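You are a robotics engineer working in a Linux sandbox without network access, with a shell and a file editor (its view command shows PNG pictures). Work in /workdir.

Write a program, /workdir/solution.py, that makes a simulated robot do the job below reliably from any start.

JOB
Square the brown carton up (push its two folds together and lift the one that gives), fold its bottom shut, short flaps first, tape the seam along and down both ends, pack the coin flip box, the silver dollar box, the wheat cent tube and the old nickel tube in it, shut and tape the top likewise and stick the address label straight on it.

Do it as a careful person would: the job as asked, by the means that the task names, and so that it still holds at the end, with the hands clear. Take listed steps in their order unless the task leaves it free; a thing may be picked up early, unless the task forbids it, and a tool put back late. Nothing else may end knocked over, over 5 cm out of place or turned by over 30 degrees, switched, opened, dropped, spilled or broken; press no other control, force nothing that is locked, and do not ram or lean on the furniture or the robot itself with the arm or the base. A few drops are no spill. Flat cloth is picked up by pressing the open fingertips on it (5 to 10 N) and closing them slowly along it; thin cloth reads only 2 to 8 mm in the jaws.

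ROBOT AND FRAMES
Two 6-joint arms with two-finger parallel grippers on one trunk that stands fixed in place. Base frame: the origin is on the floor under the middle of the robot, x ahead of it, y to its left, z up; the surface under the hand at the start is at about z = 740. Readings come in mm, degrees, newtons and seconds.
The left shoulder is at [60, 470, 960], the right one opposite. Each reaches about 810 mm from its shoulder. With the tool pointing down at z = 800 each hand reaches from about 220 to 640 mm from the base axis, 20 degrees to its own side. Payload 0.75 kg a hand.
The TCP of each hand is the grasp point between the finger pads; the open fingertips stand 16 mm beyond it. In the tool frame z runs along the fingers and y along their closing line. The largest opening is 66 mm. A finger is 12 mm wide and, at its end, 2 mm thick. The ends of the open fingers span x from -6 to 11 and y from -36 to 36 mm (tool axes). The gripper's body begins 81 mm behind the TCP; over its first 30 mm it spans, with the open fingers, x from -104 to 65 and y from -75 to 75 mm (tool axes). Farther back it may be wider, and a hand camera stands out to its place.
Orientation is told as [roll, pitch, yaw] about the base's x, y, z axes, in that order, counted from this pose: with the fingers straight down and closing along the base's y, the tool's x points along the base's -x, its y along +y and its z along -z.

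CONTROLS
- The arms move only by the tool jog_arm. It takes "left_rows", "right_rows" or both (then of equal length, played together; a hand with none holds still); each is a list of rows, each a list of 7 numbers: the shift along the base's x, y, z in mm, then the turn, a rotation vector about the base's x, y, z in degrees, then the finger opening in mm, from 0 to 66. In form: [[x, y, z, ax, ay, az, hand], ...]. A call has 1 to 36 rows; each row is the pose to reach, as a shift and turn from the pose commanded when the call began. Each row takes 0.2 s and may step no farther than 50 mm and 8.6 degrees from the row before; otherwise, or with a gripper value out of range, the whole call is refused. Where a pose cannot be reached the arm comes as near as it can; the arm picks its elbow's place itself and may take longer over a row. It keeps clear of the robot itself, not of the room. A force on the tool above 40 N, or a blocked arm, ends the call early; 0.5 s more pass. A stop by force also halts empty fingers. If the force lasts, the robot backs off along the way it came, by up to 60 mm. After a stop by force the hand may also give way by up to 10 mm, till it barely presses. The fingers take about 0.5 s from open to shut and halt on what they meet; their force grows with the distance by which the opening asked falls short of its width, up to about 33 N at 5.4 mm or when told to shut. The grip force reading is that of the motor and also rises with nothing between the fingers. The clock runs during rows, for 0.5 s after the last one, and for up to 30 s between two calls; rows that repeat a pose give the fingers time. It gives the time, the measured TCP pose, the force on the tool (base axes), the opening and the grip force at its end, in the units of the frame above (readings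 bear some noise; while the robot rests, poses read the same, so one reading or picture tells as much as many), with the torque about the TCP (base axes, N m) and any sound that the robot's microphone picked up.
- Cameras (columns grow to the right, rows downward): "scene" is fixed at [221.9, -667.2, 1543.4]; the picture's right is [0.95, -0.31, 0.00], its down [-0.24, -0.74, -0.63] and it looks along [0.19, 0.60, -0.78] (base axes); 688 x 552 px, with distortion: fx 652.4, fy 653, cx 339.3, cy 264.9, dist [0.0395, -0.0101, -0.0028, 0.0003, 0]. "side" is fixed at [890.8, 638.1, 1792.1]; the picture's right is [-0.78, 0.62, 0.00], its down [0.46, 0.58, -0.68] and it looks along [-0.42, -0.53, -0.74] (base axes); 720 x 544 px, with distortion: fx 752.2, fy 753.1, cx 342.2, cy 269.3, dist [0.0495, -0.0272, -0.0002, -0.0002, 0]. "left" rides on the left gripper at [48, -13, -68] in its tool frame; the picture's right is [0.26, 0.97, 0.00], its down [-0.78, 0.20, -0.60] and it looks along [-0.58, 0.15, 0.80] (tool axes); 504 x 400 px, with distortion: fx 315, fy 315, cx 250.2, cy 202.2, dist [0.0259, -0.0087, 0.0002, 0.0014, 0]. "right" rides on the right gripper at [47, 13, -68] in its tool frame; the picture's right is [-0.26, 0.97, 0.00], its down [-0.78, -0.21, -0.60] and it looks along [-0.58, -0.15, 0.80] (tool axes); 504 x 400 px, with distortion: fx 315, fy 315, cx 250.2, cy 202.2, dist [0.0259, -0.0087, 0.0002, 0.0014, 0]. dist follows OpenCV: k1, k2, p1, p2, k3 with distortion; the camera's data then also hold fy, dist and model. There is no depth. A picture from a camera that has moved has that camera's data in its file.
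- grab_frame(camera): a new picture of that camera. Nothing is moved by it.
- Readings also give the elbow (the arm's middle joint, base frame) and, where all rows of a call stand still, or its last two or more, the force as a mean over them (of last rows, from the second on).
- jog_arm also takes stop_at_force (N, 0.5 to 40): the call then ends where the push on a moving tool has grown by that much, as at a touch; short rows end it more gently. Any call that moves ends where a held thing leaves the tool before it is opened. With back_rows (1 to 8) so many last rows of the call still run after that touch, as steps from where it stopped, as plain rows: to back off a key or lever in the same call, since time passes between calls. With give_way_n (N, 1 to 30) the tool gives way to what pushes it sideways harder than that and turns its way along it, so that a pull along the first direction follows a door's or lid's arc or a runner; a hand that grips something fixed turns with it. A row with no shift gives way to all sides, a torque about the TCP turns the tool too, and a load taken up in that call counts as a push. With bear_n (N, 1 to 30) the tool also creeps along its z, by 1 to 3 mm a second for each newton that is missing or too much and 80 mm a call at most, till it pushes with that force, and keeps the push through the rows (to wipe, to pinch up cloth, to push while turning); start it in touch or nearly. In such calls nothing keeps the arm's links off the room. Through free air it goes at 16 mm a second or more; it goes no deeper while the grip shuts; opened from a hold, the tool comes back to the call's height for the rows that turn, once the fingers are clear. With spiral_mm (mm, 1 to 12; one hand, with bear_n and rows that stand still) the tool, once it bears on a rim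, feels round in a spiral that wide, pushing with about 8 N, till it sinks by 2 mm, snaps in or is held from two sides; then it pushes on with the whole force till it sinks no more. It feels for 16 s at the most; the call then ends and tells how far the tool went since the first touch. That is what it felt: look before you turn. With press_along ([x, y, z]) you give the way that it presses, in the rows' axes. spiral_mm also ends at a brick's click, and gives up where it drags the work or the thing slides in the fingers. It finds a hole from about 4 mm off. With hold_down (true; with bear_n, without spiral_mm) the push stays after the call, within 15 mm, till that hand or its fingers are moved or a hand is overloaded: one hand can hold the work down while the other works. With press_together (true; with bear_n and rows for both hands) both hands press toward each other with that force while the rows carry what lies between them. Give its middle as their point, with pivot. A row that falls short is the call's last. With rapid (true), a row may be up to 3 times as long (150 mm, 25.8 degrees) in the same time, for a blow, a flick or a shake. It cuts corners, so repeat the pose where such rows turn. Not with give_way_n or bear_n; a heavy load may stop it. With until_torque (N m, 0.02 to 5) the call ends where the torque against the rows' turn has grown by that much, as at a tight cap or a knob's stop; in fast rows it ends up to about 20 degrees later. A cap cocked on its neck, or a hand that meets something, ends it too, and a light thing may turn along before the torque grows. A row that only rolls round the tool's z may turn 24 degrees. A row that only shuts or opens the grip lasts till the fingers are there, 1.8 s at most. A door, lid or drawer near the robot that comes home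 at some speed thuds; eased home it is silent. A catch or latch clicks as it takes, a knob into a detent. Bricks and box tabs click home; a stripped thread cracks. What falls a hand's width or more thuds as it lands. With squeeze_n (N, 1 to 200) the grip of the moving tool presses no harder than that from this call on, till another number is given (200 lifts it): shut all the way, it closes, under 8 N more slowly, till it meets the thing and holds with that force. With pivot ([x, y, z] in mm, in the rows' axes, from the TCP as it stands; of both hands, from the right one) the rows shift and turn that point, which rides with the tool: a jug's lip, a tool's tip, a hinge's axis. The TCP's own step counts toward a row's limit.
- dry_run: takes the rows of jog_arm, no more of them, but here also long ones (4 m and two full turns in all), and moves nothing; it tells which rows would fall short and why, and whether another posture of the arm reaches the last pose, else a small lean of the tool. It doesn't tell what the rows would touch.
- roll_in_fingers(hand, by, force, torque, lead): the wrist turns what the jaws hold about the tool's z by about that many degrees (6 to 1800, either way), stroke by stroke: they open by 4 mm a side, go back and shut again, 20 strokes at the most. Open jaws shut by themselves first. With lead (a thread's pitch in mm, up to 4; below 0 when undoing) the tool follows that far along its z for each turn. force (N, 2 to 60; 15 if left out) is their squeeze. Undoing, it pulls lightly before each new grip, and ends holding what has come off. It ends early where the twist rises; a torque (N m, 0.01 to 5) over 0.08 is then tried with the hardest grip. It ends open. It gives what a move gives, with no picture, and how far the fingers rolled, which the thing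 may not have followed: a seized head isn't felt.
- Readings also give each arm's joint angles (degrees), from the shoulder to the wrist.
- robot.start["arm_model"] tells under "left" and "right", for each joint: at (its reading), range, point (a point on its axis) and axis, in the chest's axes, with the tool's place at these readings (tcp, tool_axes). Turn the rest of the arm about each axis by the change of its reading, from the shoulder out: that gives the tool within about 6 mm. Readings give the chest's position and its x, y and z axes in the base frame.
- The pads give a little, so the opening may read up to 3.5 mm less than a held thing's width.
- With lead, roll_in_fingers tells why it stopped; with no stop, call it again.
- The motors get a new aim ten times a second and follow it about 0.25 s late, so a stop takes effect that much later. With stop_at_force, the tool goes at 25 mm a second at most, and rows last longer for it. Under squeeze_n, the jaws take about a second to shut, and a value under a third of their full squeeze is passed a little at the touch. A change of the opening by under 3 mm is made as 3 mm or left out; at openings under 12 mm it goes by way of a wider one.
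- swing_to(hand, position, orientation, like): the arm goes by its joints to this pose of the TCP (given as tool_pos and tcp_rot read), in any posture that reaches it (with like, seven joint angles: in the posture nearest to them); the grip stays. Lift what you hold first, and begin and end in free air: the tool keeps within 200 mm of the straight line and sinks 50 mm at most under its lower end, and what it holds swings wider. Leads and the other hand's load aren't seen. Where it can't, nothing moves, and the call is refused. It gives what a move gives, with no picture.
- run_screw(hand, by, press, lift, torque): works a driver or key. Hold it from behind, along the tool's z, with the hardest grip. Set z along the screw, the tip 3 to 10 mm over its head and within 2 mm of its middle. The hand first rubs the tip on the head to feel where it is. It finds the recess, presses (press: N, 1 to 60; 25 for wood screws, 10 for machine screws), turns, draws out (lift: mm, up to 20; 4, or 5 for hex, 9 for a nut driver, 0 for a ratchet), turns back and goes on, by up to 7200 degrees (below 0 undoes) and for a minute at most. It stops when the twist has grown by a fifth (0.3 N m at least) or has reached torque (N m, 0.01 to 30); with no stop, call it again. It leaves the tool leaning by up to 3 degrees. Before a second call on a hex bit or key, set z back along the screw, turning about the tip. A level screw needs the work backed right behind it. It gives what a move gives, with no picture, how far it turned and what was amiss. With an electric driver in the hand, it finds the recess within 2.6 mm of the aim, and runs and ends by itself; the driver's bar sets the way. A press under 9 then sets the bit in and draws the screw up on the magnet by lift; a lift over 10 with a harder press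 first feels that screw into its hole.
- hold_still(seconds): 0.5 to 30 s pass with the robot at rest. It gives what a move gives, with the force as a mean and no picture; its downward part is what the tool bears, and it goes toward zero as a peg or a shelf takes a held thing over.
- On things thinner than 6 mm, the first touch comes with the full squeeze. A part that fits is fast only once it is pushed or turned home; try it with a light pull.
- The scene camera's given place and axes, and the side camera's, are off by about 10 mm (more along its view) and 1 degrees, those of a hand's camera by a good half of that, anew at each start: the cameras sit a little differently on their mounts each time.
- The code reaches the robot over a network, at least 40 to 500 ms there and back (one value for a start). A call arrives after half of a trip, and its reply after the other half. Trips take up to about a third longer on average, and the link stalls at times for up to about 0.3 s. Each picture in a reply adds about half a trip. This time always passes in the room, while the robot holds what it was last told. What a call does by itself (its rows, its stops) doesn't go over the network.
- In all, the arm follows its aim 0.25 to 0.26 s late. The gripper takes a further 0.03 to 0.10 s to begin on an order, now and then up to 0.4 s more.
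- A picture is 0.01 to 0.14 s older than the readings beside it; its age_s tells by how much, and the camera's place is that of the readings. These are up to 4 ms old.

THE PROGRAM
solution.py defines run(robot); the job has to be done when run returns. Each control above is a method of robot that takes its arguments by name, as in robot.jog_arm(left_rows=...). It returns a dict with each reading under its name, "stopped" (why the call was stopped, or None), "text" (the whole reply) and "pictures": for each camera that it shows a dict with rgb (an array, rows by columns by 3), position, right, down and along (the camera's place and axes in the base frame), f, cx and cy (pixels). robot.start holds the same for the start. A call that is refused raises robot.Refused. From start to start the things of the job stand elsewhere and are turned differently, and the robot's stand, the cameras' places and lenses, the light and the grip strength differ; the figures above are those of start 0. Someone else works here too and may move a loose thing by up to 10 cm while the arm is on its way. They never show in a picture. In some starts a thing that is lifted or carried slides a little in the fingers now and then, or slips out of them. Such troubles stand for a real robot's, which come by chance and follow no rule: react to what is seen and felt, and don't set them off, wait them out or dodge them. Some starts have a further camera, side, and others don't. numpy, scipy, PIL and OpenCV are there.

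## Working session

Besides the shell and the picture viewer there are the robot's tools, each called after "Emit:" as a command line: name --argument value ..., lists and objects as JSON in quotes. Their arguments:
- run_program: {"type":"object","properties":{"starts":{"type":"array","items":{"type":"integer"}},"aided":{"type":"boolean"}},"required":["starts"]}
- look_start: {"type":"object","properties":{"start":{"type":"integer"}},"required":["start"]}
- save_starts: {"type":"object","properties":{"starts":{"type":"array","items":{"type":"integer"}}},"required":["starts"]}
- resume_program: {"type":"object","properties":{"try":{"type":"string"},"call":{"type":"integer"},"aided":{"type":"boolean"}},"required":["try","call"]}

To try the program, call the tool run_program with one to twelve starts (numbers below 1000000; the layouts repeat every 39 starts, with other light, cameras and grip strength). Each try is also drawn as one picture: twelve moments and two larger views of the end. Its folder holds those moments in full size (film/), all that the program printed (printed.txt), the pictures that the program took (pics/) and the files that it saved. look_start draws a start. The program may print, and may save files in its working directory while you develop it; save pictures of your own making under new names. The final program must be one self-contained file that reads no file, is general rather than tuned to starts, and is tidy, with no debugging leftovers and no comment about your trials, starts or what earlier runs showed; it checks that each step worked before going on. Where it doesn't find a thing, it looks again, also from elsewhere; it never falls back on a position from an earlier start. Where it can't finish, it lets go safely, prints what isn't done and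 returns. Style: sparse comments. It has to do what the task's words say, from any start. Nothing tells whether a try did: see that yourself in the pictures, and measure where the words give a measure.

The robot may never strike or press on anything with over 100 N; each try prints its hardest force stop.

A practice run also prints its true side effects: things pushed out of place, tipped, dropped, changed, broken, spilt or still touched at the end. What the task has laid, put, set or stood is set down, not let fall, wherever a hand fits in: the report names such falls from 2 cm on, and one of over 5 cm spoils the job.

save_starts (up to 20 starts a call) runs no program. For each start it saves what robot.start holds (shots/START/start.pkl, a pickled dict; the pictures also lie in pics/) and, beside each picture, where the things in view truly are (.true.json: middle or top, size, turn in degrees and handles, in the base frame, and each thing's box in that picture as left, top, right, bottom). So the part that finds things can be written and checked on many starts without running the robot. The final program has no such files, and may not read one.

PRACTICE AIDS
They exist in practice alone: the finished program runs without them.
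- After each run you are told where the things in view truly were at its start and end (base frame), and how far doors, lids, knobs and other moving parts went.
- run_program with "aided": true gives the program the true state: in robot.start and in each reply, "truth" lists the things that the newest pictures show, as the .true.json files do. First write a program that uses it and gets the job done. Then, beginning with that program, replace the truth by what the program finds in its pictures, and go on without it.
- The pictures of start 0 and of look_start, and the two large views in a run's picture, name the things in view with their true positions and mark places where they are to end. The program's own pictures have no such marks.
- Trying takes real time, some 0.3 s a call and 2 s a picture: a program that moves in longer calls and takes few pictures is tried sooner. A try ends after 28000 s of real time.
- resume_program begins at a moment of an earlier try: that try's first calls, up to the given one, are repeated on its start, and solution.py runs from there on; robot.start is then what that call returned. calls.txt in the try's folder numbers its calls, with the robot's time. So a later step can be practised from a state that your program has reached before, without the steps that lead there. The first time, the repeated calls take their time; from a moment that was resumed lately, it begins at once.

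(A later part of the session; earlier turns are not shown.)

```bash
cd /workdir; ls; wc -l src/*.py dev/*.py; ls runs | tail -5; cat solution.py
```

```text
dev
pics
runs
shots
solution.py
src
start0
tools
v
   430 src/a_base.py
   198 src/b_see.py
   209 src/c_fit.py
   252 src/d_ways.py
   175 src/e_plan.py
   183 src/f_job.py
   352 src/g_job.py
   142 dev/bot.py
    97 dev/dev.py
   105 dev/fold.py
     6 dev/gun.py
    57 dev/kin.py
  1811 dev/sol.py
  4017 total
067_start1
067_start18
068_start1
069_start1
070_start0
import sys; sys.path.insert(0,'/workdir/dev')
from dev import *
def run(robot): Dev(robot).go()
```

```bash
cd /workdir; cat src/a_base.py
```

```text
"""Makes up the carton, packs it, tapes it shut and labels it. Units: mm, degrees, newtons."""
from collections import namedtuple

import cv2
import numpy as np
from scipy.spatial.transform import Rotation

TABLE = 740.0
DEG = np.pi / 180
X, Y, Z = np.eye(3)
NONE = np.zeros(3)


class Failed(Exception):
    """A step did not come off."""


class Slipped(Failed):
    """What a hand held has left it."""


# ---------------------------------------------------------------- geometry

def vec(*values):
    return np.array(values, float)


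def norm(v):
    return np.linalg.norm(v, axis=-1)


def unit(v):
    return v / norm(v)[..., None]


def sin(a):
    return np.sin(a * DEG)


def cos(a):
    return np.cos(a * DEG)


def wrap(a, period=360):
    return (a + period / 2) % period - period / 2


def heading(azimuth):
    return vec(cos(azimuth), sin(azimuth), 0)


def azimuth_of(v):
    return np.arctan2(v[1], v[0]) / DEG


def level(p, z=0.0):
    return vec(p[0], p[1], z)


def about(axis, angle):
    """Rotation about the x (0), y (1) or z (2) axis; the angle may be an array."""
    i, j = (axis + 1) % 3, (axis + 2) % 3
    R = np.zeros(np.shape(angle) + (3, 3))
    R[..., axis, axis] = 1
    R[..., i, i] = R[..., j, j] = cos(angle)
    R[..., j, i] = sin(angle)
    R[..., i, j] = -sin(angle)
    return R


def turned(v):
    return Rotation.from_rotvec(v, degrees=True).as_matrix()


def turn_of(R):
    return Rotation.from_matrix(R).as_rotvec(degrees=True)


def pointing(z, y):
    """Tool axes with the fingers along z, closing along y."""
    z = unit(z)
    y = unit(y - z * (z @ y))
    return np.stack([np.cross(y, z), y, z], 1)


def leaning(azimuth, tilt, spin=0):
    """Tool axes with the fingers tilted from straight down toward an azimuth."""
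    return about(2, azimuth) @ about(1, 180 - tilt) @ about(2, spin)


Block = namedtuple('Block', 'centre axes half')


def block(foot, azimuth, size):
    """An upright cuboid, given by the middle of its underside."""
    return Block(foot + size[2] / 2 * Z, about(2, azimuth), vec(*size) / 2)


# ---------------------------------------------------------------- arms

DOWN = leaning(0, 0)
OPEN = 66.0
TIP = vec(-5, 0, 16)
RANGES = np.array([(-175, 175), (-104, 70), (2, 178), (-175, 175), (-105, 126), (-175, 175)], float)
UPPER_ARM, FOREARM, HAND = vec(60, 0, 300), 300.0, 200.0
SAG = vec(.13, .13, .1, .65, .42, 1.8)  # degrees for each N m of the arm's own weight
GIVE = vec(.76, .21, .21, .9, .43, 2)  # degrees for each N m that the tool is to exert
STICTION = vec(.07, .14, .1, .12, .14, .18)
FINGER_BALLS = 10
NOTHING = np.zeros((0, 4))

# A pose of the tool with its opening and the force (or force and torque) that it is to exert.
Way = namedtuple('Way', 'p R width push', defaults=(None, NONE))


def touch(point, R, width=0, push=NONE, tip=TIP):
    return Way(point - R @ tip, R, width, push)


def shifted(way, by, **changes):
    return way._replace(p=way.p + by, **changes)


def wrench(push):
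    return np.r_[push, np.zeros(6 - len(push))]


def slack(q):
    """Degrees left to the nearest joint limit or singular posture."""
    if q is None:
        return -99.0
    return min((q - RANGES[:, 0]).min(), (RANGES[:, 1] - q).min(), q[2] - 20, abs(q[4]) - 6)


class Arm:
    def __init__(self, name, side, reply):
        self.name, self.side = name, side
        self.shoulder = vec(60, 470 * side, 960)
        self.mirror = vec(-side, 1, 1, -side, 1, -side)
        self.offset = np.zeros(6)  # true less read joint angles
        self.held = NOTHING  # balls round what is carried, in tool axes
        self.width = OPEN
        self.take(reply)
        self.rest_here()

    def take(self, reply):
        self.opening = reply[self.name + '_width']
        self.read_pose = (vec(*reply[self.name + '_tool_pos']),
                          Rotation.from_euler('xyz', reply[self.name + '_tcp_rot'], degrees=True).as_matrix() @ DOWN)
        q = np.delete(reply[self.name + '_joint angles'], 2) * self.mirror
        finer = self.solve(*self.read_pose, q[4])
        self.read = finer if finer is not None and abs(finer - q).max() < 0.4 else q

    def rest_here(self):
        self.goal, self.sent = self.q, self.read
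        self.sense, self.push = np.zeros(6), np.zeros(6)

    @property
    def q(self):
        return self.read + self.offset

    @property
    def pose(self):
        return self.links(self.q)[:2]

    @property
    def way(self):
        return Way(*self.links(self.goal)[:2], self.width, self.push)

    @property
    def tip(self):
        p, R = self.pose
        return p + R @ TIP

    def links(self, q):
        """Tool point, tool axes, elbow, wrist and joint axes for one or many postures."""
        R, axes = np.eye(3), []
        for joint, axis in enumerate((2, 1, 1, 2, 1, 2)):
            R = R @ about(axis, q[..., joint])
            axes.append(R[..., axis])
            if joint == 1:
                elbow = self.shoulder + R @ UPPER_ARM
        wrist = elbow + FOREARM * axes[3]
        return wrist + HAND * axes[5], R, elbow, wrist, np.array(axes)

    def solve(self, p, R, bend=1):
        """Joint angles for a tool pose, with the wrist bent to the side that the sign of bend tells."""
        w = p - HAND * R[:, 2] - self.shoulder
        upper, crank = norm(UPPER_ARM), np.arctan2(UPPER_ARM[0], UPPER_ARM[2]) / DEG
        c = (w @ w - upper ** 2 - FOREARM ** 2) / (2 * upper * FOREARM)
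        if abs(c) > 1:
            return None
        elbow = np.arccos(c) / DEG
        rise = (np.arctan2(norm(w[:2]), w[2]) - np.arctan2(FOREARM * sin(elbow), upper + FOREARM * c)) / DEG
        M = (about(2, azimuth_of(w)) @ about(1, rise + elbow)).T @ R
        s = 1 if bend >= 0 else -1
        return vec(azimuth_of(w), rise - crank, elbow + crank, azimuth_of(s * M[:, 2]),
                   s * np.arccos(np.clip(M[2, 2], -1, 1)) / DEG, azimuth_of(s * vec(-M[2, 0], M[2, 1])))

    def weight(self, q):
        """Torques of the arm's own weight on its joints."""
        _, R, elbow, wrist, axes = self.links(q)
        pivots = np.array([self.shoulder] * 2 + [elbow] + [wrist] * 3)
        masses = ((1, .8, self.shoulder + .68 * (elbow - self.shoulder)), (2, .8, elbow + .35 * (wrist - elbow)),
                  (3, .12, elbow + .85 * (wrist - elbow)), (4, .3, wrist + 40 * R[:, 2]),
                  (5, .75, wrist + R @ vec(-12, 0, 100)))
        return sum((np.arange(6) <= joint) * (np.cross(at - pivots, -9.81e-3 * kg * Z) * axes).sum(1)
                   for joint, kg, at in masses)

    def aim(self, q, sense, push):
        """What to command so that the soft, sticky joints come to q while the tool exerts a push."""
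        p, _, elbow, wrist, axes = self.links(q)
        exerted = (np.cross(axes, p - np.array([self.shoulder] * 2 + [elbow] + [wrist] * 3)) @ push[:3]
                   + axes @ push[3:]) / 1000
        weight = self.weight(q)
        friction = STICTION + .07 * abs(weight) * vec(0, 1, 1, 0, 0, 0)
        return q - self.offset - SAG * weight + GIVE * exerted + sense * friction

    def balls(self, q, width, loaded=True):
        """Centres and radii of balls that cover the fingers, the hand, its load and the arm."""
        fingers = [(x, s * (width / 2 + y), z, r) for s in (-1, 1) for x, y, z, r in
                   ((1, 1, 10, 7), (2, 3, -5, 11), (1, 6, -25, 18), (-14, 10, -52, 18), (16, 10, -52, 18))]
        body = [(0, s * (width / 2 + 14), -74, 22) for s in (-1, 1)]
        body += [(x, y, -97, 21) for x in (-10, 10) for y in (-60, -30, 0, 30, 60)]
        body += [(-13, 0, -125, 32), (-86, -6, -125, 30), (-86, 6, -125, 30), (-55, 0, -132, 22),
                 (53, -13 * self.side, -92, 16), (0, 0, -160, 36), (0, 0, -200, 38)]
        local = np.vstack([fingers, body, self.held[:None if loaded else 0]])
        p, R, elbow, wrist, _ = self.links(q)
        along = vec(0, .2, .4, .6, .8)[:, None]
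        centres = [p[..., None, :] + local[:, :3] @ np.swapaxes(R, -1, -2),
                   elbow[..., None, :] + along * (wrist - elbow)[..., None, :],
                   self.shoulder + (along + .1) * (elbow - self.shoulder)[..., None, :]]
        return np.concatenate(centres, -2), np.r_[local[:, 3], 52, 46, 40, 36, 38, [44] * 5]


class Rig:
    """Both arms, and the blocks that they have to keep clear of."""

    CROSSING = vec(-15, -25, 115, -30, 15, 110)  # where the right wrist can be bent over to its other side

    def __init__(self, robot):
        self.robot = robot
        self.left, self.right = Arm('left', 1, robot.start), Arm('right', -1, robot.start)
        self.arms = (self.left, self.right)
        self.heard = ''
        self.chance = np.random.default_rng(0)
        self.things = {'table': [block(vec(600, 0, TABLE - 200), 0, (1200, 2400, 200))],
                       'room': [block(vec(-50, 0, 635), 0, (450, 1300, 200)),
                                block(vec(400, -1000, 600), 0, (1600, 360, 1200))]}

    def call(self, control, **arguments):
        reply = getattr(self.robot, control)(**arguments)
        if 'left_tool_pos' in reply:
            for arm in self.arms:
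                arm.take(reply)
        self.heard += reply.get('heard') or ''
        return reply

    def other(self, arm):
        return self.right if arm is self.left else self.left

    def gaps(self, points, ignore=()):
        """Signed distance from each point to the nearest thing."""
        centre, axes, half = map(np.array, zip(*[b for name, blocks in self.things.items() if name not in ignore
                                                 for b in blocks]))
        local = (points @ np.hstack(axes)).reshape(points.shape[:-1] + (-1, 3)) - (centre[:, None] @ axes)[:, 0]
        d = abs(local) - half
        return (norm(np.maximum(d, 0)) + np.minimum(d.max(-1), 0)).min(-1)

    def room(self, arm, postures, width, ignore=(), fingers=True, alone=False):
        """Least distance from the arm to anything else, for each posture."""
        centres, radii = arm.balls(postures, width)
        if not fingers:
            centres, radii = centres[:, FINGER_BALLS:], radii[FINGER_BALLS:]
        free = self.gaps(centres, ignore)
        if not alone:
            other = self.other(arm)
            theirs, sizes = other.balls(other.goal, other.width)
            free = np.minimum(free, (norm(centres[..., None, :] - theirs) - sizes).min(-1))
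        return (free - radii)[:, :-5].min(1)

    def ease(self, arm, ways, bend=1, ignore=('carton',), fingers=False, held=NOTHING):
        """How comfortably a run of poses can be taken: 1 with room to spare, under 0 not at all."""
        postures = [arm.solve(w.p, w.R, bend) for w in ways]
        least = min(slack(q) for q in postures)
        if least < 0:
            return max(least / 20, -1)
        postures = np.array(postures)
        if abs(np.diff(postures, axis=0)).max(initial=0) > 170:
            return -1.0
        kept, arm.held = arm.held, held
        room = self.room(arm, postures, max(w.width or 0 for w in ways), ignore, fingers, alone=True).min()
        arm.held = kept
        return min(1, least / 10, (postures[:, 2].min() - 22) / 25, room / 20)

    def route(self, arm, target):
        """Postures to pass through on a free way to the target."""
        ends = np.array([arm.goal, target])
        at_ends = self.room(arm, ends, arm.width) - 2

        def spare(stops):
            legs = zip([arm.goal] + stops, stops + [target])
            q = np.vstack([np.linspace(a, b, int(abs(a - b)[:3].max() / 2 + abs(a - b)[3:].max() / 6) + 2)
                           for a, b in legs])
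            gone = np.r_[0, np.cumsum(norm(np.diff(arm.links(q)[0], axis=0)))]
            wanted = np.minimum(25, np.minimum(at_ends[0] + gone / 4, at_ends[1] + (gone[-1] - gone) / 4))
            return (self.room(arm, q, arm.width) - wanted).min()

        def raised(q, by):
            p, R = arm.links(q)[:2]
            return arm.solve(p + by * Z, R, q[4])

        tries = [[]] + [[raised(ends.mean(0), by)] for by in (60, 130)]
        tries += [[raised(arm.goal, a), raised(target, b)] for a in (50, 120) for b in (50, 120)]
        best, most = [], -np.inf
        for n in range(700):
            if n < len(tries):
                stops = tries[n]
            else:
                base = best if len(best) == 2 and n % 2 else np.linspace(*ends, 4)[1:3] - vec(0, 20, 0, 0, 0, 0)
                spread = vec(12, 12, 15, 30, 20, 40) * self.chance.uniform(0.2, 1.3)
                stops = [q + spread * self.chance.normal(size=6) for q in base]
            if all(slack(q) > 0 and q[4] * target[4] > 0 for q in stops):
                margin = spare(stops)
                if margin > most:
                    best, most = stops, margin
                if margin >= 0:
                    break
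        if most < -15:
            raise Failed(f'no free way for the {arm.name} arm')
        return best + [target]

    def travel(self, arm, way, bend=1, rest=0):
        """Goes to a pose through free air."""
        target = way if isinstance(way, np.ndarray) else arm.solve(way.p, way.R, bend)
        if slack(target) < 0:
            raise Failed(f'the {arm.name} arm cannot reach that far')
        if target[4] * arm.goal[4] < 0:
            side = vec(1, 1, 1, 1, np.sign(target[4]), 1)
            self.travel(arm, self.CROSSING * side * vec(1, 1, 1, 1, -1, 1))
            self.swing(arm, self.CROSSING * side)
        self.play({arm: self.joint_steps(arm, self.route(arm, target))}, rest)
        if norm(arm.pose[0] - arm.way.p) > 12:
            self.swing(arm, arm.goal)

    def joint_steps(self, arm, stops):
        steps = []
        for a, b in zip([arm.goal] + stops, stops):
            p, R = arm.links(np.linspace(a, b, 21))[:2]
            turn = norm(turn_of(R[1:] @ np.swapaxes(R[:-1], 1, 2))).max()
            n = int(max(abs(a - b).max() / 8, 20 * turn / 7, 20 * norm(np.diff(p, axis=0)).max() / 35)) + 1
            steps += [(q, arm.width, np.zeros(6)) for q in np.linspace(a, b, n + 1)[1:]]
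        return steps

    def move(self, arm, *ways, **options):
        self.move_both({arm: ways}, **options)

    def move_both(self, runs, step=25, turn=6, rest=1, **options):
        """Goes in straight lines from pose to pose, the arms in step with each other."""
        steps = {arm: [] for arm in runs}
        at = {arm: arm.way for arm in runs}
        for ways in zip(*runs.values()):
            to = {arm: Way(w.p, w.R, at[arm].width if w.width is None else w.width, wrench(w.push))
                  for arm, w in zip(runs, ways)}
            n = int(max(max(norm(b.p - a.p) / step, norm(turn_of(b.R @ a.R.T)) / turn, norm((b.push - a.push)[:3]) / 3)
                        for a, b in zip(at.values(), to.values())) + 0.999) or 1
            for arm in runs:
                a, b = at[arm], to[arm]
                for k in np.arange(1, n + 1) / n:
                    q = arm.solve(a.p + k * (b.p - a.p), turned(k * turn_of(b.R @ a.R.T)) @ a.R, arm.goal[4])
                    if slack(q) < -3 or abs(q - (steps[arm][-1][0] if steps[arm] else arm.goal)).max() > 90:
                        raise Failed(f'the {arm.name} arm cannot follow that line')
                    steps[arm].append((q, b.width, a.push + k * (b.push - a.push)))
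            at = to
        self.play(steps, rest, **options)

    def grip(self, arm, width, **options):
        self.move(arm, arm.way._replace(width=width), rest=2, **options)
        return arm.opening

    def play(self, steps, rest=0, **options):
        """Sends rows of (posture, opening, push), split so that none is too long."""
        count = max(map(len, steps.values())) + rest
        last = {arm: (arm.goal, arm.sense, arm.sent) for arm in steps}
        rows = []
        for i in range(count):
            row, parts = {}, 1
            for arm, run in steps.items():
                q, width, push = run[min(i, len(run) - 1)]
                sense = np.clip(last[arm][1] + (q - last[arm][0]) / 0.15, -1, 1)
                row[arm] = (q, sense, arm.aim(q, sense, push), width, push)
                p, R = arm.links(np.array([last[arm][2], row[arm][2]]))[:2]
                parts = max(parts, int(max(norm(p[1] - p[0]) / 45, norm(turn_of(R[1] @ R[0].T)) / 8)) + 1)
            for k in np.arange(1, parts + 1) / parts:
                rows.append({arm: (*r[:2], last[arm][2] + k * (r[2] - last[arm][2]), *r[3:]) for arm, r in row.items()})
            last = row
        for first in range(0, len(rows), 36):
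            batch = rows[first:first + 36]
            arguments = {}
            for arm in steps:
                p, R = arm.links(np.array([arm.sent] + [row[arm][2] for row in batch]))[:2]
                widths = [row[arm][3] for row in batch]
                arguments[arm.name + '_rows'] = np.c_[p[1:] - p[0], turn_of(R[1:] @ R[0].T), widths].tolist()
            stopped = self.call('jog_arm', **arguments, **options)['stopped']
            for arm in steps:
                arm.goal, arm.sense, arm.sent, arm.width, arm.push = batch[-1][arm]
            if stopped:
                for arm in steps:
                    arm.rest_here()
                    arm.width = arm.opening if arm.opening > arm.width + 5 and not len(arm.held) else arm.width
                raise (Slipped if 'left the tool' in stopped else Failed)(stopped)

    def swing(self, arm, q):
        """A short move by the joints, after which the commanded pose is known exactly."""
        sense, push = np.sign(q - arm.goal), np.zeros(6)
        sent = arm.aim(q, sense, push)
        p, R = arm.links(sent)[:2]
        self.call('swing_to', hand=arm.name, position=p.tolist(), like=np.insert(sent * arm.mirror, 2, 0).tolist(),
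                  orientation=Rotation.from_matrix(R @ DOWN).as_euler('xyz', degrees=True).tolist())
        arm.goal, arm.sense, arm.sent, arm.push = q, sense, sent, push

    def settle(self, arm):
        """Takes out what is left between the wanted and the measured pose."""
        for _ in range(3):
            p, R = arm.pose
            if norm(p - arm.way.p) < 2 and norm(turn_of(R @ arm.way.R.T)) < 1.2:
                return
            goal = arm.goal
            self.play({arm: [(goal + 0.9 * (goal - arm.q), arm.width, arm.push)]}, rest=1)
            arm.goal = goal
```

```bash
cd /workdir; cat src/d_ways.py
```

```text
# ---------------------------------------------------------------- the hands' ways

class Flap:
    """A flap of the standing carton; its angle is 0 when it stands up and 90 when it is shut."""

    def __init__(self, hinge, inward, angle):
        self.hinge, self.inward, self.angle = hinge, inward, angle

    def out(self, angle):
        return Z * cos(angle) + self.inward * sin(angle)

    def back(self, angle, radius):
        return self.hinge + radius * self.out(angle) - 1.75 * self.out(angle + 90)


class Box:
    """The standing carton: x, y, azimuth of its left end, shear, and the left, right, near and far flap's angles."""

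    def __init__(self, pose, height):
        self.pose, self.height = np.array(pose, float), height
        x, y, self.azimuth, self.shear = pose[:4]
        self.rim = vec(x, y, height)
        self.along, self.across = heading(self.azimuth), heading(self.azimuth - 90)
        end, side = heading(self.azimuth + 90 - self.shear), 75 * heading(self.azimuth - self.shear)
        self.left = Flap(self.rim + 110 * self.along - 4 * Z, -end, pose[4])
        self.right = Flap(self.rim - 110 * self.along - 4 * Z, end, pose[5])
        self.near = Flap(self.rim - side, self.across, pose[6])
        self.far = Flap(self.rim + side, -self.across, pose[7])

    def at(self, along, across=0, up=0):
        return self.rim + along * self.along + across * self.across + up * Z

    @property
    def block(self):
        top = self.height + 3 + 75 * max(0, cos(self.pose[4:]).max())
        return block(level(self.rim, TABLE), self.azimuth, (226, 156, top - TABLE))


def looking(arm, target, distance, azimuth, dip):
    """Where the hand's camera sees a point beyond its fingertips."""
    R = leaning(azimuth, 68 - dip)
    return Way(target - R @ (distance * vec(-.38, .1 * arm.side, .92) + vec(47.5, -13 * arm.side, -68)), R)


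def opening_ways(left_fold, crease, azimuth, lean):
    """Left and right ways that raise the right fold about the crease under it, and bend the carton past square."""
    a = heading(azimuth)

    def ray(angle):
        return a * cos(angle) + Z * sin(angle)

    def right(angle, push):
        return touch(crease + 150 * ray(angle), leaning(azimuth + 180, 20 - angle / 3.5), 0, push)

    def left(point, tilt, push):
        return touch(point, leaning(lean[0], max(tilt, lean[1])), 0, push)

    ways = [(left(left_fold, 0, 0.6 * force * a - 8 * Z), right(angle, -force * a))
            for angle, force in ((2, 15), (12, 15), (20, 11), (30, 7), (45, 4), (55, 3))]
    for lift, angle, tilt in ((0, 55, 18), (6, 58, 22), (13, 62, 27), (18, 72, 35), (20, 80, 42), (20, 88, 48),
                              (35, 88, 51), (50, 88, 52), (35, 88, 50), (20, 86, 48), (10, 82, 42), (2, 78, 38)):
        fold = left_fold + 220 * (a - ray(-lift))
        together = 2.5 * unit(crease + 150 * ray(angle) - fold)
        ways.append((left(fold, tilt, together + 0.4 * Z), right(angle, -together)))
    for by_left, by_right in ((3 * Z - 15 * a, 15 * Z + 10 * a), (90 * Z - 40 * a, 50 * Z + 30 * a)):
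        ways.append((shifted(ways[17][0], by_left, push=NONE), shifted(ways[17][1], by_right, push=NONE)))
    return [list(run) for run in zip(*ways)]


def standing_ways(pose, box, twist):
    """Ways to pinch the lying carton by its uppermost bottom flap, and to stand it on its top flaps at a place."""
    x, y, azimuth, shear = pose
    t = heading(azimuth + 90)
    R = pointing(heading(azimuth + 90 + twist), -Z)
    p = vec(x, y, TABLE + 2) + 150 * (heading(azimuth) * cos(shear) + Z * sin(shear)) - 100 * t
    reach = [Way(p - 45 * R[:, 2] + 110 * Z, R, 40), Way(p - 45 * R[:, 2], R, 40), Way(p, R, 40)]
    end = box.near.hinge + 52 * Z
    spin = (box.azimuth - azimuth) % 360 - 360
    middle = end + 30 * t + 85 * Z

    def carried(point, pitch, turn):
        return Way(point, about(2, turn) @ turned(-pitch * heading(azimuth)) @ R, 0, 0.9 * Z)

    return reach, [carried(p + 55 * Z, 0, 0), carried(0.5 * (p + middle) + 75 * Z, 45, 0), carried(middle, 90, 0),
                   carried(0.5 * (middle + end) + 42 * Z, 90, spin / 2), carried(end + 75 * Z, 90, spin),
                   carried(end + 25 * Z, 90, spin), carried(end, 90, spin)._replace(push=NONE)]


def short_fold_ways(box, flap):
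    """Ways to pinch a short flap, and to bend it in, first pinched and then under one fingertip.

    The pushes point down, so that the light carton is pressed on the table and not shoved along it."""
    side, aside = np.sign(flap.inward @ box.along), 15 * box.across

    def axes(angle):
        return pointing(-flap.out(angle), side * flap.out(angle + 90))

    def push(angle):
        return 9.5 * (0.15 * cos(angle) * flap.inward - Z) / (sin(angle) + 0.15 * cos(angle) ** 2)

    def pinched(angle, radius, width, force=NONE):
        return Way(flap.hinge + aside + radius * flap.out(angle), axes(angle), width, force)

    def pressed(angle, tilt, width, lean=0):
        R = turned(-lean * box.along) @ axes(tilt)
        return touch(flap.back(angle, 44) + aside, R, width, push(angle), tip=vec(0, -side * width / 2, 16))

    start = min(flap.angle, 41)
    bend = [pinched(a, 60, 0, -3 * Z + (push(45) + 3 * Z) * np.clip((a - 25) / 20, 0, 1))
            for a in np.linspace(start, 45, int((45 - start) / 4) + 2)[1:]]
    bend += [pressed(*row) for row in ((47, 43, 13), (49, 41, 16), (51, 39, 20), (54, 34, 25), (57, 29, 30),
                                       (60, 24, 35), (63, 19, 40), (68, 15, 44), (73, 11, 44, 2), (78, 7, 44, 4),
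                                       (83, 3, 44, 6), (88, 0, 44, 8))]
    bend += [pressed(a, 0, 44, 10) for a in (93, 99, 104, 110, 115, 115)]
    away = pressed(90, 0, 44, 10)._replace(push=NONE)
    return [pinched(start, 110, 36), pinched(start, 60, 36)], bend + [away, shifted(away, 85 * Z)]


def crease_ways(box, flap):
    """Ways to straddle a short wall, to squeeze its flap against it so that the crease sets, and to let go."""
    R = turned(-10 * box.along) @ pointing(-Z, flap.inward * np.sign(flap.inward @ box.along))

    def at(inward, up, width, force=0):
        return Way(flap.hinge + 15 * box.across + inward * flap.inward + up * Z - 16 * R[:, 2], R, width, -force * Z)

    return ([at(10, 100, 60), at(10, 25, 60), at(10, -5, 60, 3), at(10, -28, 60, 6)],
            [at(8, -28, width, 6) for width in (50, 40, 32, 26, 20)], [at(8, -28, 50, 4), at(8, 0, 50), at(8, 94, 50)])


def corner(box, flap, angle, width=0, push=NONE, back=0):
    """The left hand at the left corner of a long flap."""
    tilt = 50 if box.height > UPRIGHT else 40
    z = -box.along * sin(tilt) - flap.out(angle) * cos(tilt)
    return Way(flap.hinge + 77 * box.along + 61 * flap.out(angle) - back * z,
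               pointing(z, np.cross(box.along, flap.out(angle))), width, push)


def near_flap_ways(box):
    """The left hand bends the near flap half way, and the right one takes over and presses it shut."""
    flap, R = box.near, leaning(box.azimuth - 90, 20)

    def pressed(angle, share=1):
        return touch(flap.back(angle, 50) - 45 * box.along, R, 0, -share * 8 / sin(angle) * Z)

    start = min(flap.angle, 45)
    return ([corner(box, flap, start, 36, back=back) for back in (80, 0)],
            [corner(box, flap, a, 0, -5 * Z) for a in np.linspace(start, 50, int((50 - start) / 5) + 2)[1:]],
            [shifted(pressed(50, 0), 90 * Z), pressed(40, 0), pressed(50, 0.5), pressed(52)],
            [corner(box, flap, 50, 25, back=back) for back in (0, 0, 0, 70)], [pressed(a) for a in range(55, 91, 5)])


def far_flap_ways(box):
    """The left hand bends the far flap shut and ends with a fingertip on each side of the seam."""
    flap = box.far

    def pressed(angle, tilt, width):
        level_hand = corner(box, flap, 0)
        tip = level_hand.p + level_hand.R @ vec(7, 0, 16) - flap.hinge
        R = corner(box, flap, tilt).R
        side = np.sign(R[:, 1] @ flap.out(tilt + 90))
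        return touch(flap.back(angle, tip[2]) + (tip @ box.along) * box.along, R, width,
                     -400 / tip[2] / sin(angle) * Z, tip=vec(7, -side * width / 2, 16))

    start = min(flap.angle, 50)
    bend = [corner(box, flap, a, 0, -3 * Z + (pressed(55, 55, 0).push + 3 * Z) * np.clip((a - 35) / 20, 0, 1))
            for a in np.linspace(start, 55, int((55 - start) / 5) + 2)[1:]]
    bend += [pressed(55 + i, 55 - 5 * i, max(13, 6 + 6 * i)) for i in range(1, 8)]
    bend += [pressed(65 + 5 * i, max(0, 15 - 4 * i), 50) for i in range(6)]
    return [corner(box, flap, start, 36, back=back) for back in (80, 0)], bend + [bend[-1]._replace(push=-18 * Z)]


def side_hold_ways(box, hold):
    """The left hand goes from the seam to the far flap, out of the roller's way."""
    R = leaning(box.azimuth + 140, 55 if box.height > UPRIGHT else 42)
    on = touch(box.at(55, 58, 2), R, 20, tip=vec(7, 0, 16))
    return [hold._replace(push=NONE), Way(hold.p + 25 * Z + 15 * box.along, R=hold.R, width=30),
            shifted(on, 35 * Z + 20 * box.along), shifted(on, 10 * Z), on._replace(push=-18 * Z)]


ROLLER = vec(233, -31.5, 0)
GUN_GRIP = Way(vec(53, 0, 0), leaning(0, 0, 180))  # the tool in the gun's axes


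def gun_balls(grip):
    points = np.vstack([circle(vec(128, 24, 0), 28, 6)[:, 0], [(185, 0, 0), (222, -22, 0), (-35, 0, 0)]])
    return np.c_[(points - grip.p) @ grip.R, [32] * 6 + [28, 28, 20]]


def tape_ways(box, grip):
    """Runs of the gun: to the right end, up it and along the seam, on and down the left end, the cut, away."""
    down = -45 if box.height > UPRIGHT else -39

    def roller(along, up, angle, ahead=0, below=0):
        u = box.along * cos(angle) + Z * sin(angle)
        G = np.stack([u, np.cross(u, box.across), -box.across], 1)
        lever, force = G @ (ROLLER - grip.p), ahead * box.along - below * Z
        torque = np.cross(lever, force) + np.cross(G @ (vec(100, 18, 0) - grip.p), 2.5 * Z)
        return Way(box.at(along, 0, up + 2) - lever, G @ grip.R, 0, np.r_[force + 2.5 * Z, torque])

    return [[roller(*row) for row in run] for run in (
        ((-190, 50, -55), (-155, down, -55)),
        ((-126, down, -55), (-126, down, -55, 6), (-126, down, -55, 6), (-126, -15, -55, 6), (-126, 0, -55, 4, -2),
         (-126, 12, -55, 2, -2), (-124, 26, -58), (-106, 26, -65), (-106, 14, -65), (-106, 14, -65, 0, 6),
         (-60, 14, -68, 2, 6), (20, 14, -70, 2, 6)),
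        ((60, 14, -85, 0, 6), (100, 14, -105, 0, 6), (108, 14, -110, 0, 5), (118, 16, -115, 0, 2), (132, 12, -128),
         (132, -5, -146), (126, -8, -146), (126, -8, -146, -6), (126, down, -146, -6)),
        ((126, down, -128, -6), (140, down, -126)),
        ((170, down, -130), (190, 10, -120), (160, 90, -100), (-60, 90, -70)))]


def flip_ways(box):
    """Left and right ways: gripped off its middle by both end walls, the carton swings over as it is lifted."""
    path = [(-35, 220, 0, 40), (-35, 95, 0, 30), (-35, 95, 0, 0), (-35, 95), (-35, 95), (-70, 135), (-90, 160), (-95, 170)]
    path += [(137 * sin(a) - 85, 137 * cos(a) - 3) for a in range(-5, 56, 5)]
    path += [(37, 72), (37, 72), (37, 72, 0, 0), (37, 72, 0, 30), (37, 200, 0, 50)]

    def tip(end, R, across, up, force=13, gap=0):
        return touch(box.at(end * (112 + gap), across, TABLE + up - box.height), R, 0,
                     -end * force * box.along + 0.45 * Z * (force > 0))

    return [[tip(end, leaning(box.azimuth + turn, 60), *row) for row in path] for end, turn in ((1, 150), (-1, -35))]


def good_grasp(pose, azimuth, tilt):
    """A grasp on a good (x, y, azimuth, height, size), the fingers leaning along it with their tips past its middle."""
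    R, size = leaning(azimuth, tilt), pose[4:]
    tips = vec(pose[0], pose[1], pose[3] + max(size[2] - 22 + tilt / 4, 7)) + size[0] * tilt / 160 * heading(azimuth)
    return touch(tips, R, min(OPEN, size[1] + 18), tip=vec(0, 0, 16))


def packing_way(box, size, along, base):
    """The right hand with a good at its place in the carton, leaning so that it fits between the flaps."""
    R = turned(along / 4 * box.across) @ leaning(box.azimuth - 90, 25)
    tips = box.at(along, 40, TABLE + 6 + base + max(size[2] - 16, 7) + abs(along) / 7 - box.height)
    return touch(tips, R, 0, Z, tip=vec(0, 0, 16))


def label_way(point, azimuth, dip, width=0):
    """The left hand with its jaws above and below the edge of the label."""
    R = pointing(heading(azimuth) * cos(dip) - Z * sin(dip), Z)
    return touch(point, R, width, tip=vec(1, 0, 0))


def labelling_ways(box, dip):
    """The label hangs from the left hand, meets the carton with its free end, and is laid down from there."""
    return [label_way(box.at(along - 57, -22, up + 2), box.azimuth + 180, dip, width) for along, up, width in (
        (75, 125, 0), (75, 86, 0), (90, 66, 0), (100, 45, 0), (105, 25, 0), (105, 25, 14), (130, 30, 14), (170, 80, 14))]


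def dab_ways(box, along, across, force=8):
    on = touch(box.at(along, across, 2), leaning(box.azimuth - 90, 20), 0)
    return [shifted(on, 15 * Z), on, on._replace(push=-force * Z)]
```

```bash
cd /workdir; cat src/g_job.py
```

```text
# ---------------------------------------------------------------- the job

class Job(Finder):
    def approach(self, arm, way, bend=1):
        """Goes through free air to a pose, and has its opening on arrival."""
        self.travel(arm, way, bend)
        self.move(arm, way._replace(push=NONE))

    def lift(self, *arms, by=80):
        self.move_both({arm: [shifted(arm.way, by * Z, push=NONE)] for arm in arms})

    def back_off(self):
        """Takes the hands off whatever they touch, and brings the commands back in step with the arms."""
        for arm in self.arms:
            if not len(arm.held):
                self.grip(arm, max(arm.width, min(OPEN, arm.opening + 14)), squeeze_n=200)
            for away in (60 * Z - 30 * arm.way.R[:, 2], 50 * Z, -40 * arm.way.R[:, 2]):
                way = shifted(arm.way, away, push=NONE)
                if slack(arm.solve(way.p, way.R, arm.goal[4])) > 0:
                    self.move(arm, way)
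                    break
            self.swing(arm, arm.goal)

    def attempt(self, step, *arguments, tries=3):
        for left in reversed(range(tries)):
            try:
                return step(*arguments)
            except Failed as trouble:
                say('  TROUBLE', step.__name__, trouble)
                if not left:
                    raise
                self.back_off()

    def pinch(self, arm, ways, least=1.2, most=6):
        self.approach(arm, ways[0])
        self.move(arm, *ways[1:])
        if not least < self.grip(arm, 0) < most:
            self.move(arm, *ways[::-1])
            raise Failed('the flap is not between the fingers')

    # ------------------------------------------------------------ squaring

    def slide_sheet(self):
        """Draws the flat carton under the right fingertips to where both hands reach its folds."""
        for _ in range(4):
            pose = self.places['carton']
            shift = level(self.squaring_place(pose, self.place)[0] - pose)
            if not shift.any():
                return
            point = level(pose, TABLE + 12) + 50 * heading(pose[2])
            facing = azimuth_of(point - self.right.shoulder)
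            ways = [touch(point + by, leaning(facing, 10), OPEN, push) for by, push in (
                (90 * Z, NONE), (8 * Z, NONE), (NONE, -8 * Z), (shift + 4 * unit(shift), 3 * unit(shift) - 8 * Z),
                (shift, NONE), (shift + 90 * Z, NONE))]
            self.approach(self.right, ways[0])
            if self.still_there('carton', self.right):
                self.move(self.right, *ways[1:], step=12)
                self.locate('carton')

    def open_sheet(self):
        """Pushes the two folds together until the right one rises, and lifts that one on."""
        left, right = self.arms
        self.slide_sheet()
        pose = self.places['carton']
        lean, a = self.squaring(pose)[0], heading(pose[2])
        axes = {left: leaning(*lean), right: leaning(pose[2] + 180, 20)}

        def beside(up, press=0):
            return {arm: [touch(level(self.places['carton'], TABLE + up) + out * a, axes[arm], 0, -press * Z)]
                    for arm, out in ((left, -195), (right, 199))}

        for arm, ways in beside(90).items():
            self.approach(arm, ways[0])
        if not self.still_there('carton', left, right):
            raise Failed('the flat carton has been moved')
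        pose = self.places['carton']
        self.move_both(beside(20))
        self.move_both(beside(4), step=8)
        self.move_both(beside(3, 6), rest=2)
        fold = level(pose, right.tip[2] + 4) + 185 * a
        self.move(right, *[touch(fold + out * a + up * Z, axes[right], 0, -push * a)
                           for out, up, push in ((12, 2, 0), (4, 0, 0), (-12, 0, 2))], step=5)
        crease = right.tip - 150 * a - 5 * Z
        runs = opening_ways(left.way.p + left.way.R @ TIP, crease, pose[2], lean)
        self.move_both({arm: run[:6] for arm, run in zip(self.arms, runs)}, step=10)
        say('  opened', right.tip - crease, left.tip - (left.way.p + left.way.R @ TIP))
        runs = opening_ways(left.tip, crease, pose[2], lean)
        self.move_both({arm: run[6:14] for arm, run in zip(self.arms, runs)}, step=12, rest=5)
        self.move_both({arm: run[14:] for arm, run in zip(self.arms, runs)}, step=12)
        self.sleeve = self.see_sleeve(np.r_[(crease - 110 * a)[:2], pose[2]])
        say('  sleeve', self.sleeve)
        if abs(self.sleeve[3] - 90) > 15:
            raise Failed('the carton does not stay square')

    def stand_up(self):
        right, box = self.right, upright_flaps(self.place, UPSIDE_DOWN)
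        self.park(self.left)
        reach, carry = standing_ways(self.sleeve, box, self.standing_up(self.sleeve, self.place)[0])
        self.pinch(right, reach)
        self.move(right, *carry[:-1], step=15, turn=4)
        self.move(right, carry[-1], step=8)
        self.grip(right, 40)
        self.lift(right)
        self.see_box(box)

    # ------------------------------------------------------------ closing

    def shift_box(self):
        """Carries the open carton by its near flap back to the work place."""
        box, goal = self.box, upright_flaps(self.place, self.box.height)
        start, end = (Way(b.near.hinge + 55 * b.near.out(box.near.angle), pointing(-b.near.out(box.near.angle), b.across), 40)
                      for b in (box, goal))
        self.pinch(self.right, [shifted(start, 70 * Z), start])
        self.move(self.right, shifted(start, 10 * Z, width=0, push=0.9 * Z), shifted(end, 10 * Z, width=0, push=0.9 * Z),
                  end._replace(width=0), step=10, turn=4)
        self.grip(self.right, 40)
        self.lift(self.right)
        self.see_box(Box(np.r_[self.place, box.pose[3:]], box.height))

    def bent(self, flap, angle):
        """The carton as it should be with one flap at a new angle."""
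        pose = self.box.pose.copy()
        pose[4 + ('left', 'right', 'near', 'far').index(flap)] = angle
        return Box(pose, self.box.height)

    def fold_short_flap(self, name):
        pinch, bend = short_fold_ways(self.box, getattr(self.box, name))
        self.pinch(self.right, pinch)
        self.move(self.right, *bend, step=12)
        self.see_box(self.bent(name, 70))

    def crease_short_flap(self, name):
        straddle, squeeze, release = crease_ways(self.box, getattr(self.box, name))
        self.approach(self.right, straddle[0])
        self.move(self.right, *straddle[1:], step=15)
        self.move(self.right, *squeeze, rest=20, squeeze_n=12)
        self.move(self.right, *release, step=15, squeeze_n=200)
        self.see_box(self.bent(name, 90))

    def out_of_place(self):
        off = self.box.pose[:3] - self.place
        planned = min(self.closing_eases(upright_flaps(self.place, self.box.height)))
        return norm(off * (1, 1, 2)) > 10 and min(self.closing_eases(self.box)) < min(0.3, planned - 0.1)

    def shut_short_flaps(self):
        creased = {'right': 0, 'left': 0}
        for _ in range(12):
            angles = {name: getattr(self.box, name).angle for name in creased}
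            standing_up = [name for name in creased if angles[name] < 42]
            springy = [name for name in creased if creased[name] < 1 + 2 * (angles[name] < 72)]
            if self.out_of_place():
                self.shift_box()
            elif standing_up:
                self.fold_short_flap(standing_up[0])
            elif springy:
                creased[springy[0]] += 1
                self.crease_short_flap(springy[0])
            else:
                return
        raise Failed('the short flaps do not stay down')

    def shut_long_flaps(self):
        """Ends with the left hand holding both long flaps down."""
        left, right, box = self.left, self.right, self.box
        pinch, bend, meet, release, press = near_flap_ways(box)
        self.park(right)
        self.pinch(left, pinch)
        self.move(left, *bend, rest=2)
        self.approach(right, meet[0])
        self.move(right, *meet[1:], rest=2)
        self.move(left, *release)
        self.move(right, *press, rest=2)
        pinch, bend = far_flap_ways(box)
        self.pinch(left, pinch)
        self.move(left, *bend, rest=2)
        self.lift(right, by=100)
        self.grip(right, OPEN)
        self.see_box(Box(np.r_[box.pose[:4], 90, 90, 90, 90], box.height), [right])

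    # ------------------------------------------------------------ taping

    def take_gun(self):
        right = self.right

        def grasp():
            turn = about(2, self.places['gun'][2])
            return Way(level(self.places['gun'], 769) + turn @ GUN_GRIP.p, turn @ GUN_GRIP.R, 50)

        self.locate('gun')
        for _ in range(3):
            self.approach(right, shifted(grasp(), 130 * Z))
            if self.still_there('gun', right):
                break
        way = grasp()
        self.move(right, shifted(way, 50 * Z), way, rest=2)
        self.settle(right)
        if abs(self.grip(right, 0) - 22) > 4:
            raise Failed('the tape gun is not between the fingers')
        self.gun_way, self.gun_grip = way, GUN_GRIP
        right.held = gun_balls(GUN_GRIP)
        del self.things['gun']
        self.move(right, shifted(way, 3 * Z, width=0, push=3 * Z), shifted(way, 200 * Z, width=0, push=3 * Z), step=20)
        self.pictures(right)

    def put_gun_back(self):
        right, way = self.right, self.gun_way._replace(width=0)
        self.travel(right, shifted(way, 180 * Z))
        self.move(right, shifted(way, 20 * Z, push=2.5 * Z), shifted(way, 2 * Z), rest=2)
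        self.grip(right, 50)
        right.held = NOTHING
        self.put('gun', self.places['gun'])
        self.lift(right, by=150)

    def run_tape(self):
        left, right, box = self.left, self.right, self.box
        start, first, second, cut, away = tape_ways(box, self.gun_grip)
        self.travel(right, start[0], -1)
        self.move(right, *start, rest=2)
        self.pictures(right)
        self.heard = ''
        self.move(right, *first, step=6, turn=3, rest=2)
        self.move(left, *side_hold_ways(box, left.way), step=12, rest=2)
        self.move(right, *second, step=6, turn=3, rest=2)
        say('  heard', self.heard)
        self.heard = ''
        self.move(right, *cut, step=6, turn=3, rest=2)
        say('  heard at cut', self.heard)
        self.move(right, *away, step=12)
        self.move(left, left.way._replace(push=NONE), shifted(left.way, 60 * Z + 20 * box.along, push=NONE))
        self.park(left)

    def tape(self):
        self.attempt(self.take_gun)
        self.run_tape()
        self.put_gun_back()
        self.grip(self.left, OPEN)
        self.see_box(self.box)

    def flip(self):
        goal = upright_flaps(self.place, UPSIDE_DOWN)
        runs = {arm: here[:5] + there[5:] for arm, here, there in zip(self.arms, flip_ways(self.box), flip_ways(goal))}
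        for arm, run in runs.items():
            self.approach(arm, run[0])
        self.move_both({arm: run[1:2] for arm, run in runs.items()})
        self.move_both({arm: run[2:] for arm, run in runs.items()}, step=9)
        for arm in self.arms:
            self.grip(arm, OPEN)
        self.see_box(upright_flaps(self.place, UPRIGHT))

    # ------------------------------------------------------------ packing

    def take_good(self, arm, name):
        """Picks a good up, and tells how the hand is tilted."""
        for _ in range(4):
            choice = self.grasp(arm, name, self.places[name])[0]
            self.approach(arm, shifted(good_grasp(self.places[name], *choice), 100 * Z))
            if self.still_there(name, arm):
                break
        pose = self.places[name]
        period = 90 if abs(pose[4] - pose[5]) < 3 else 180
        way = good_grasp(pose, choice[0] + wrap(pose[2] - choice[0], period), choice[1])
        self.move(arm, shifted(way, 40 * Z), way, step=15, rest=2)
        self.settle(arm)
        if abs(self.grip(arm, 0) - pose[5] + 1) > 3.5:
            raise Failed(f'the {name} is not between the fingers')
        middle = level(pose, pose[3] + pose[6] / 2)
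        arm.held = np.array([np.r_[(middle + s * heading(pose[2]) - way.p) @ way.R, pose[5] * 0.6]
                             for s in (pose[4] - pose[5]) * vec(-.5, 0, .5)])
        del self.things[name]
        self.move(arm, shifted(way, 90 * Z, width=0, push=Z))
        return choice[1]

    def hand_over(self, name):
        left = self.left
        tilt = self.take_good(left, name)
        pose = self.handover_place(name, tilt)[0]
        way = good_grasp(pose, *self.grasp(left, name, pose, [tilt])[0])
        self.travel(left, shifted(way, 90 * Z))
        self.move(left, shifted(way, 12 * Z, width=0, push=Z), way._replace(width=0), step=15, rest=2)
        self.grip(left, way.width)
        left.held = NOTHING
        self.put(name, pose)
        self.lift(left, by=100)
        self.park(left)

    def pack_good(self, name, along, base):
        right = self.right
        if self.grasp(right, name, self.places[name])[1] < min(0.5, self.grasp(self.left, name, self.places[name])[1]):
            self.park(right)
            self.hand_over(name)
        self.take_good(right, name)
        size = self.places[name][4:]
        way = packing_way(self.box, size, along, base)
        above = shifted(way, (TABLE + 225 - way.p[2]) * Z)
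        self.travel(right, above)
        self.move(right, above, shifted(way, 30 * Z))
        self.move(right, way, step=10, rest=2)
        self.grip(right, min(OPEN, size[1] + 9))
        right.held = NOTHING
        self.move(right, above._replace(width=None, push=NONE))

    def pack(self):
        self.park(self.left)
        for name, along, base in zip(GOODS, (-48, 48, 0, 0), (0, 0, 0, 40)):
            self.attempt(self.pack_good, name, along, base)
        self.grip(self.right, OPEN)
        self.see_box(self.box)

    # ------------------------------------------------------------ labelling

    def take_label(self):
        left = self.left

        def at(inward, up, width):
            pose = self.places['feeder']
            return label_way(level(pose, TABLE + 75 + up) + (inward - 57) * heading(pose[2]), pose[2], 30, width)

        for _ in range(3):
            self.approach(left, at(-55, 70, 36))
            if self.still_there('feeder', left):
                break
        self.move(left, at(-44, 8, 36), at(3, 6, 36), step=12, rest=2)
        self.move(left, at(3, 10, 20), at(3, 14, 0), rest=3)
        self.move(left, at(3, 33, 0), at(3, 78, 0), at(-34, 138, 0), step=6, rest=3)
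        self.pictures(left)

    def stick_label(self):
        left, right, box = self.left, self.right, self.box
        ways = labelling_ways(box, self.labelling(box)[0])
        self.park(right)
        self.travel(left, ways[0], rest=3)
        self.move(left, *ways[1:5], step=5, rest=2)
        dab = dab_ways(box, -38, -22)
        self.approach(right, shifted(dab[0], 80 * Z))
        self.move(right, *dab, step=12, rest=2)
        self.move(left, ways[5], rest=2)
        self.move(left, *ways[6:], step=6)
        self.park(left)
        for along in (0, 40):
            self.move(right, shifted(right.way, 15 * Z, push=NONE), *dab_ways(box, along, -22), step=12, rest=2)
        self.lift(right)
        for arm in self.arms:
            self.grip(arm, OPEN)
        self.see_box(box)

    def plan(self):
        self.place = self.work_place()[0]

    def steps(self):
        return [self.survey, self.plan, self.open_sheet, self.stand_up, self.shut_short_flaps, self.shut_long_flaps,
                self.tape, self.flip, self.pack, self.shut_short_flaps, self.shut_long_flaps, self.tape,
                self.take_label, self.stick_label, self.park]
```

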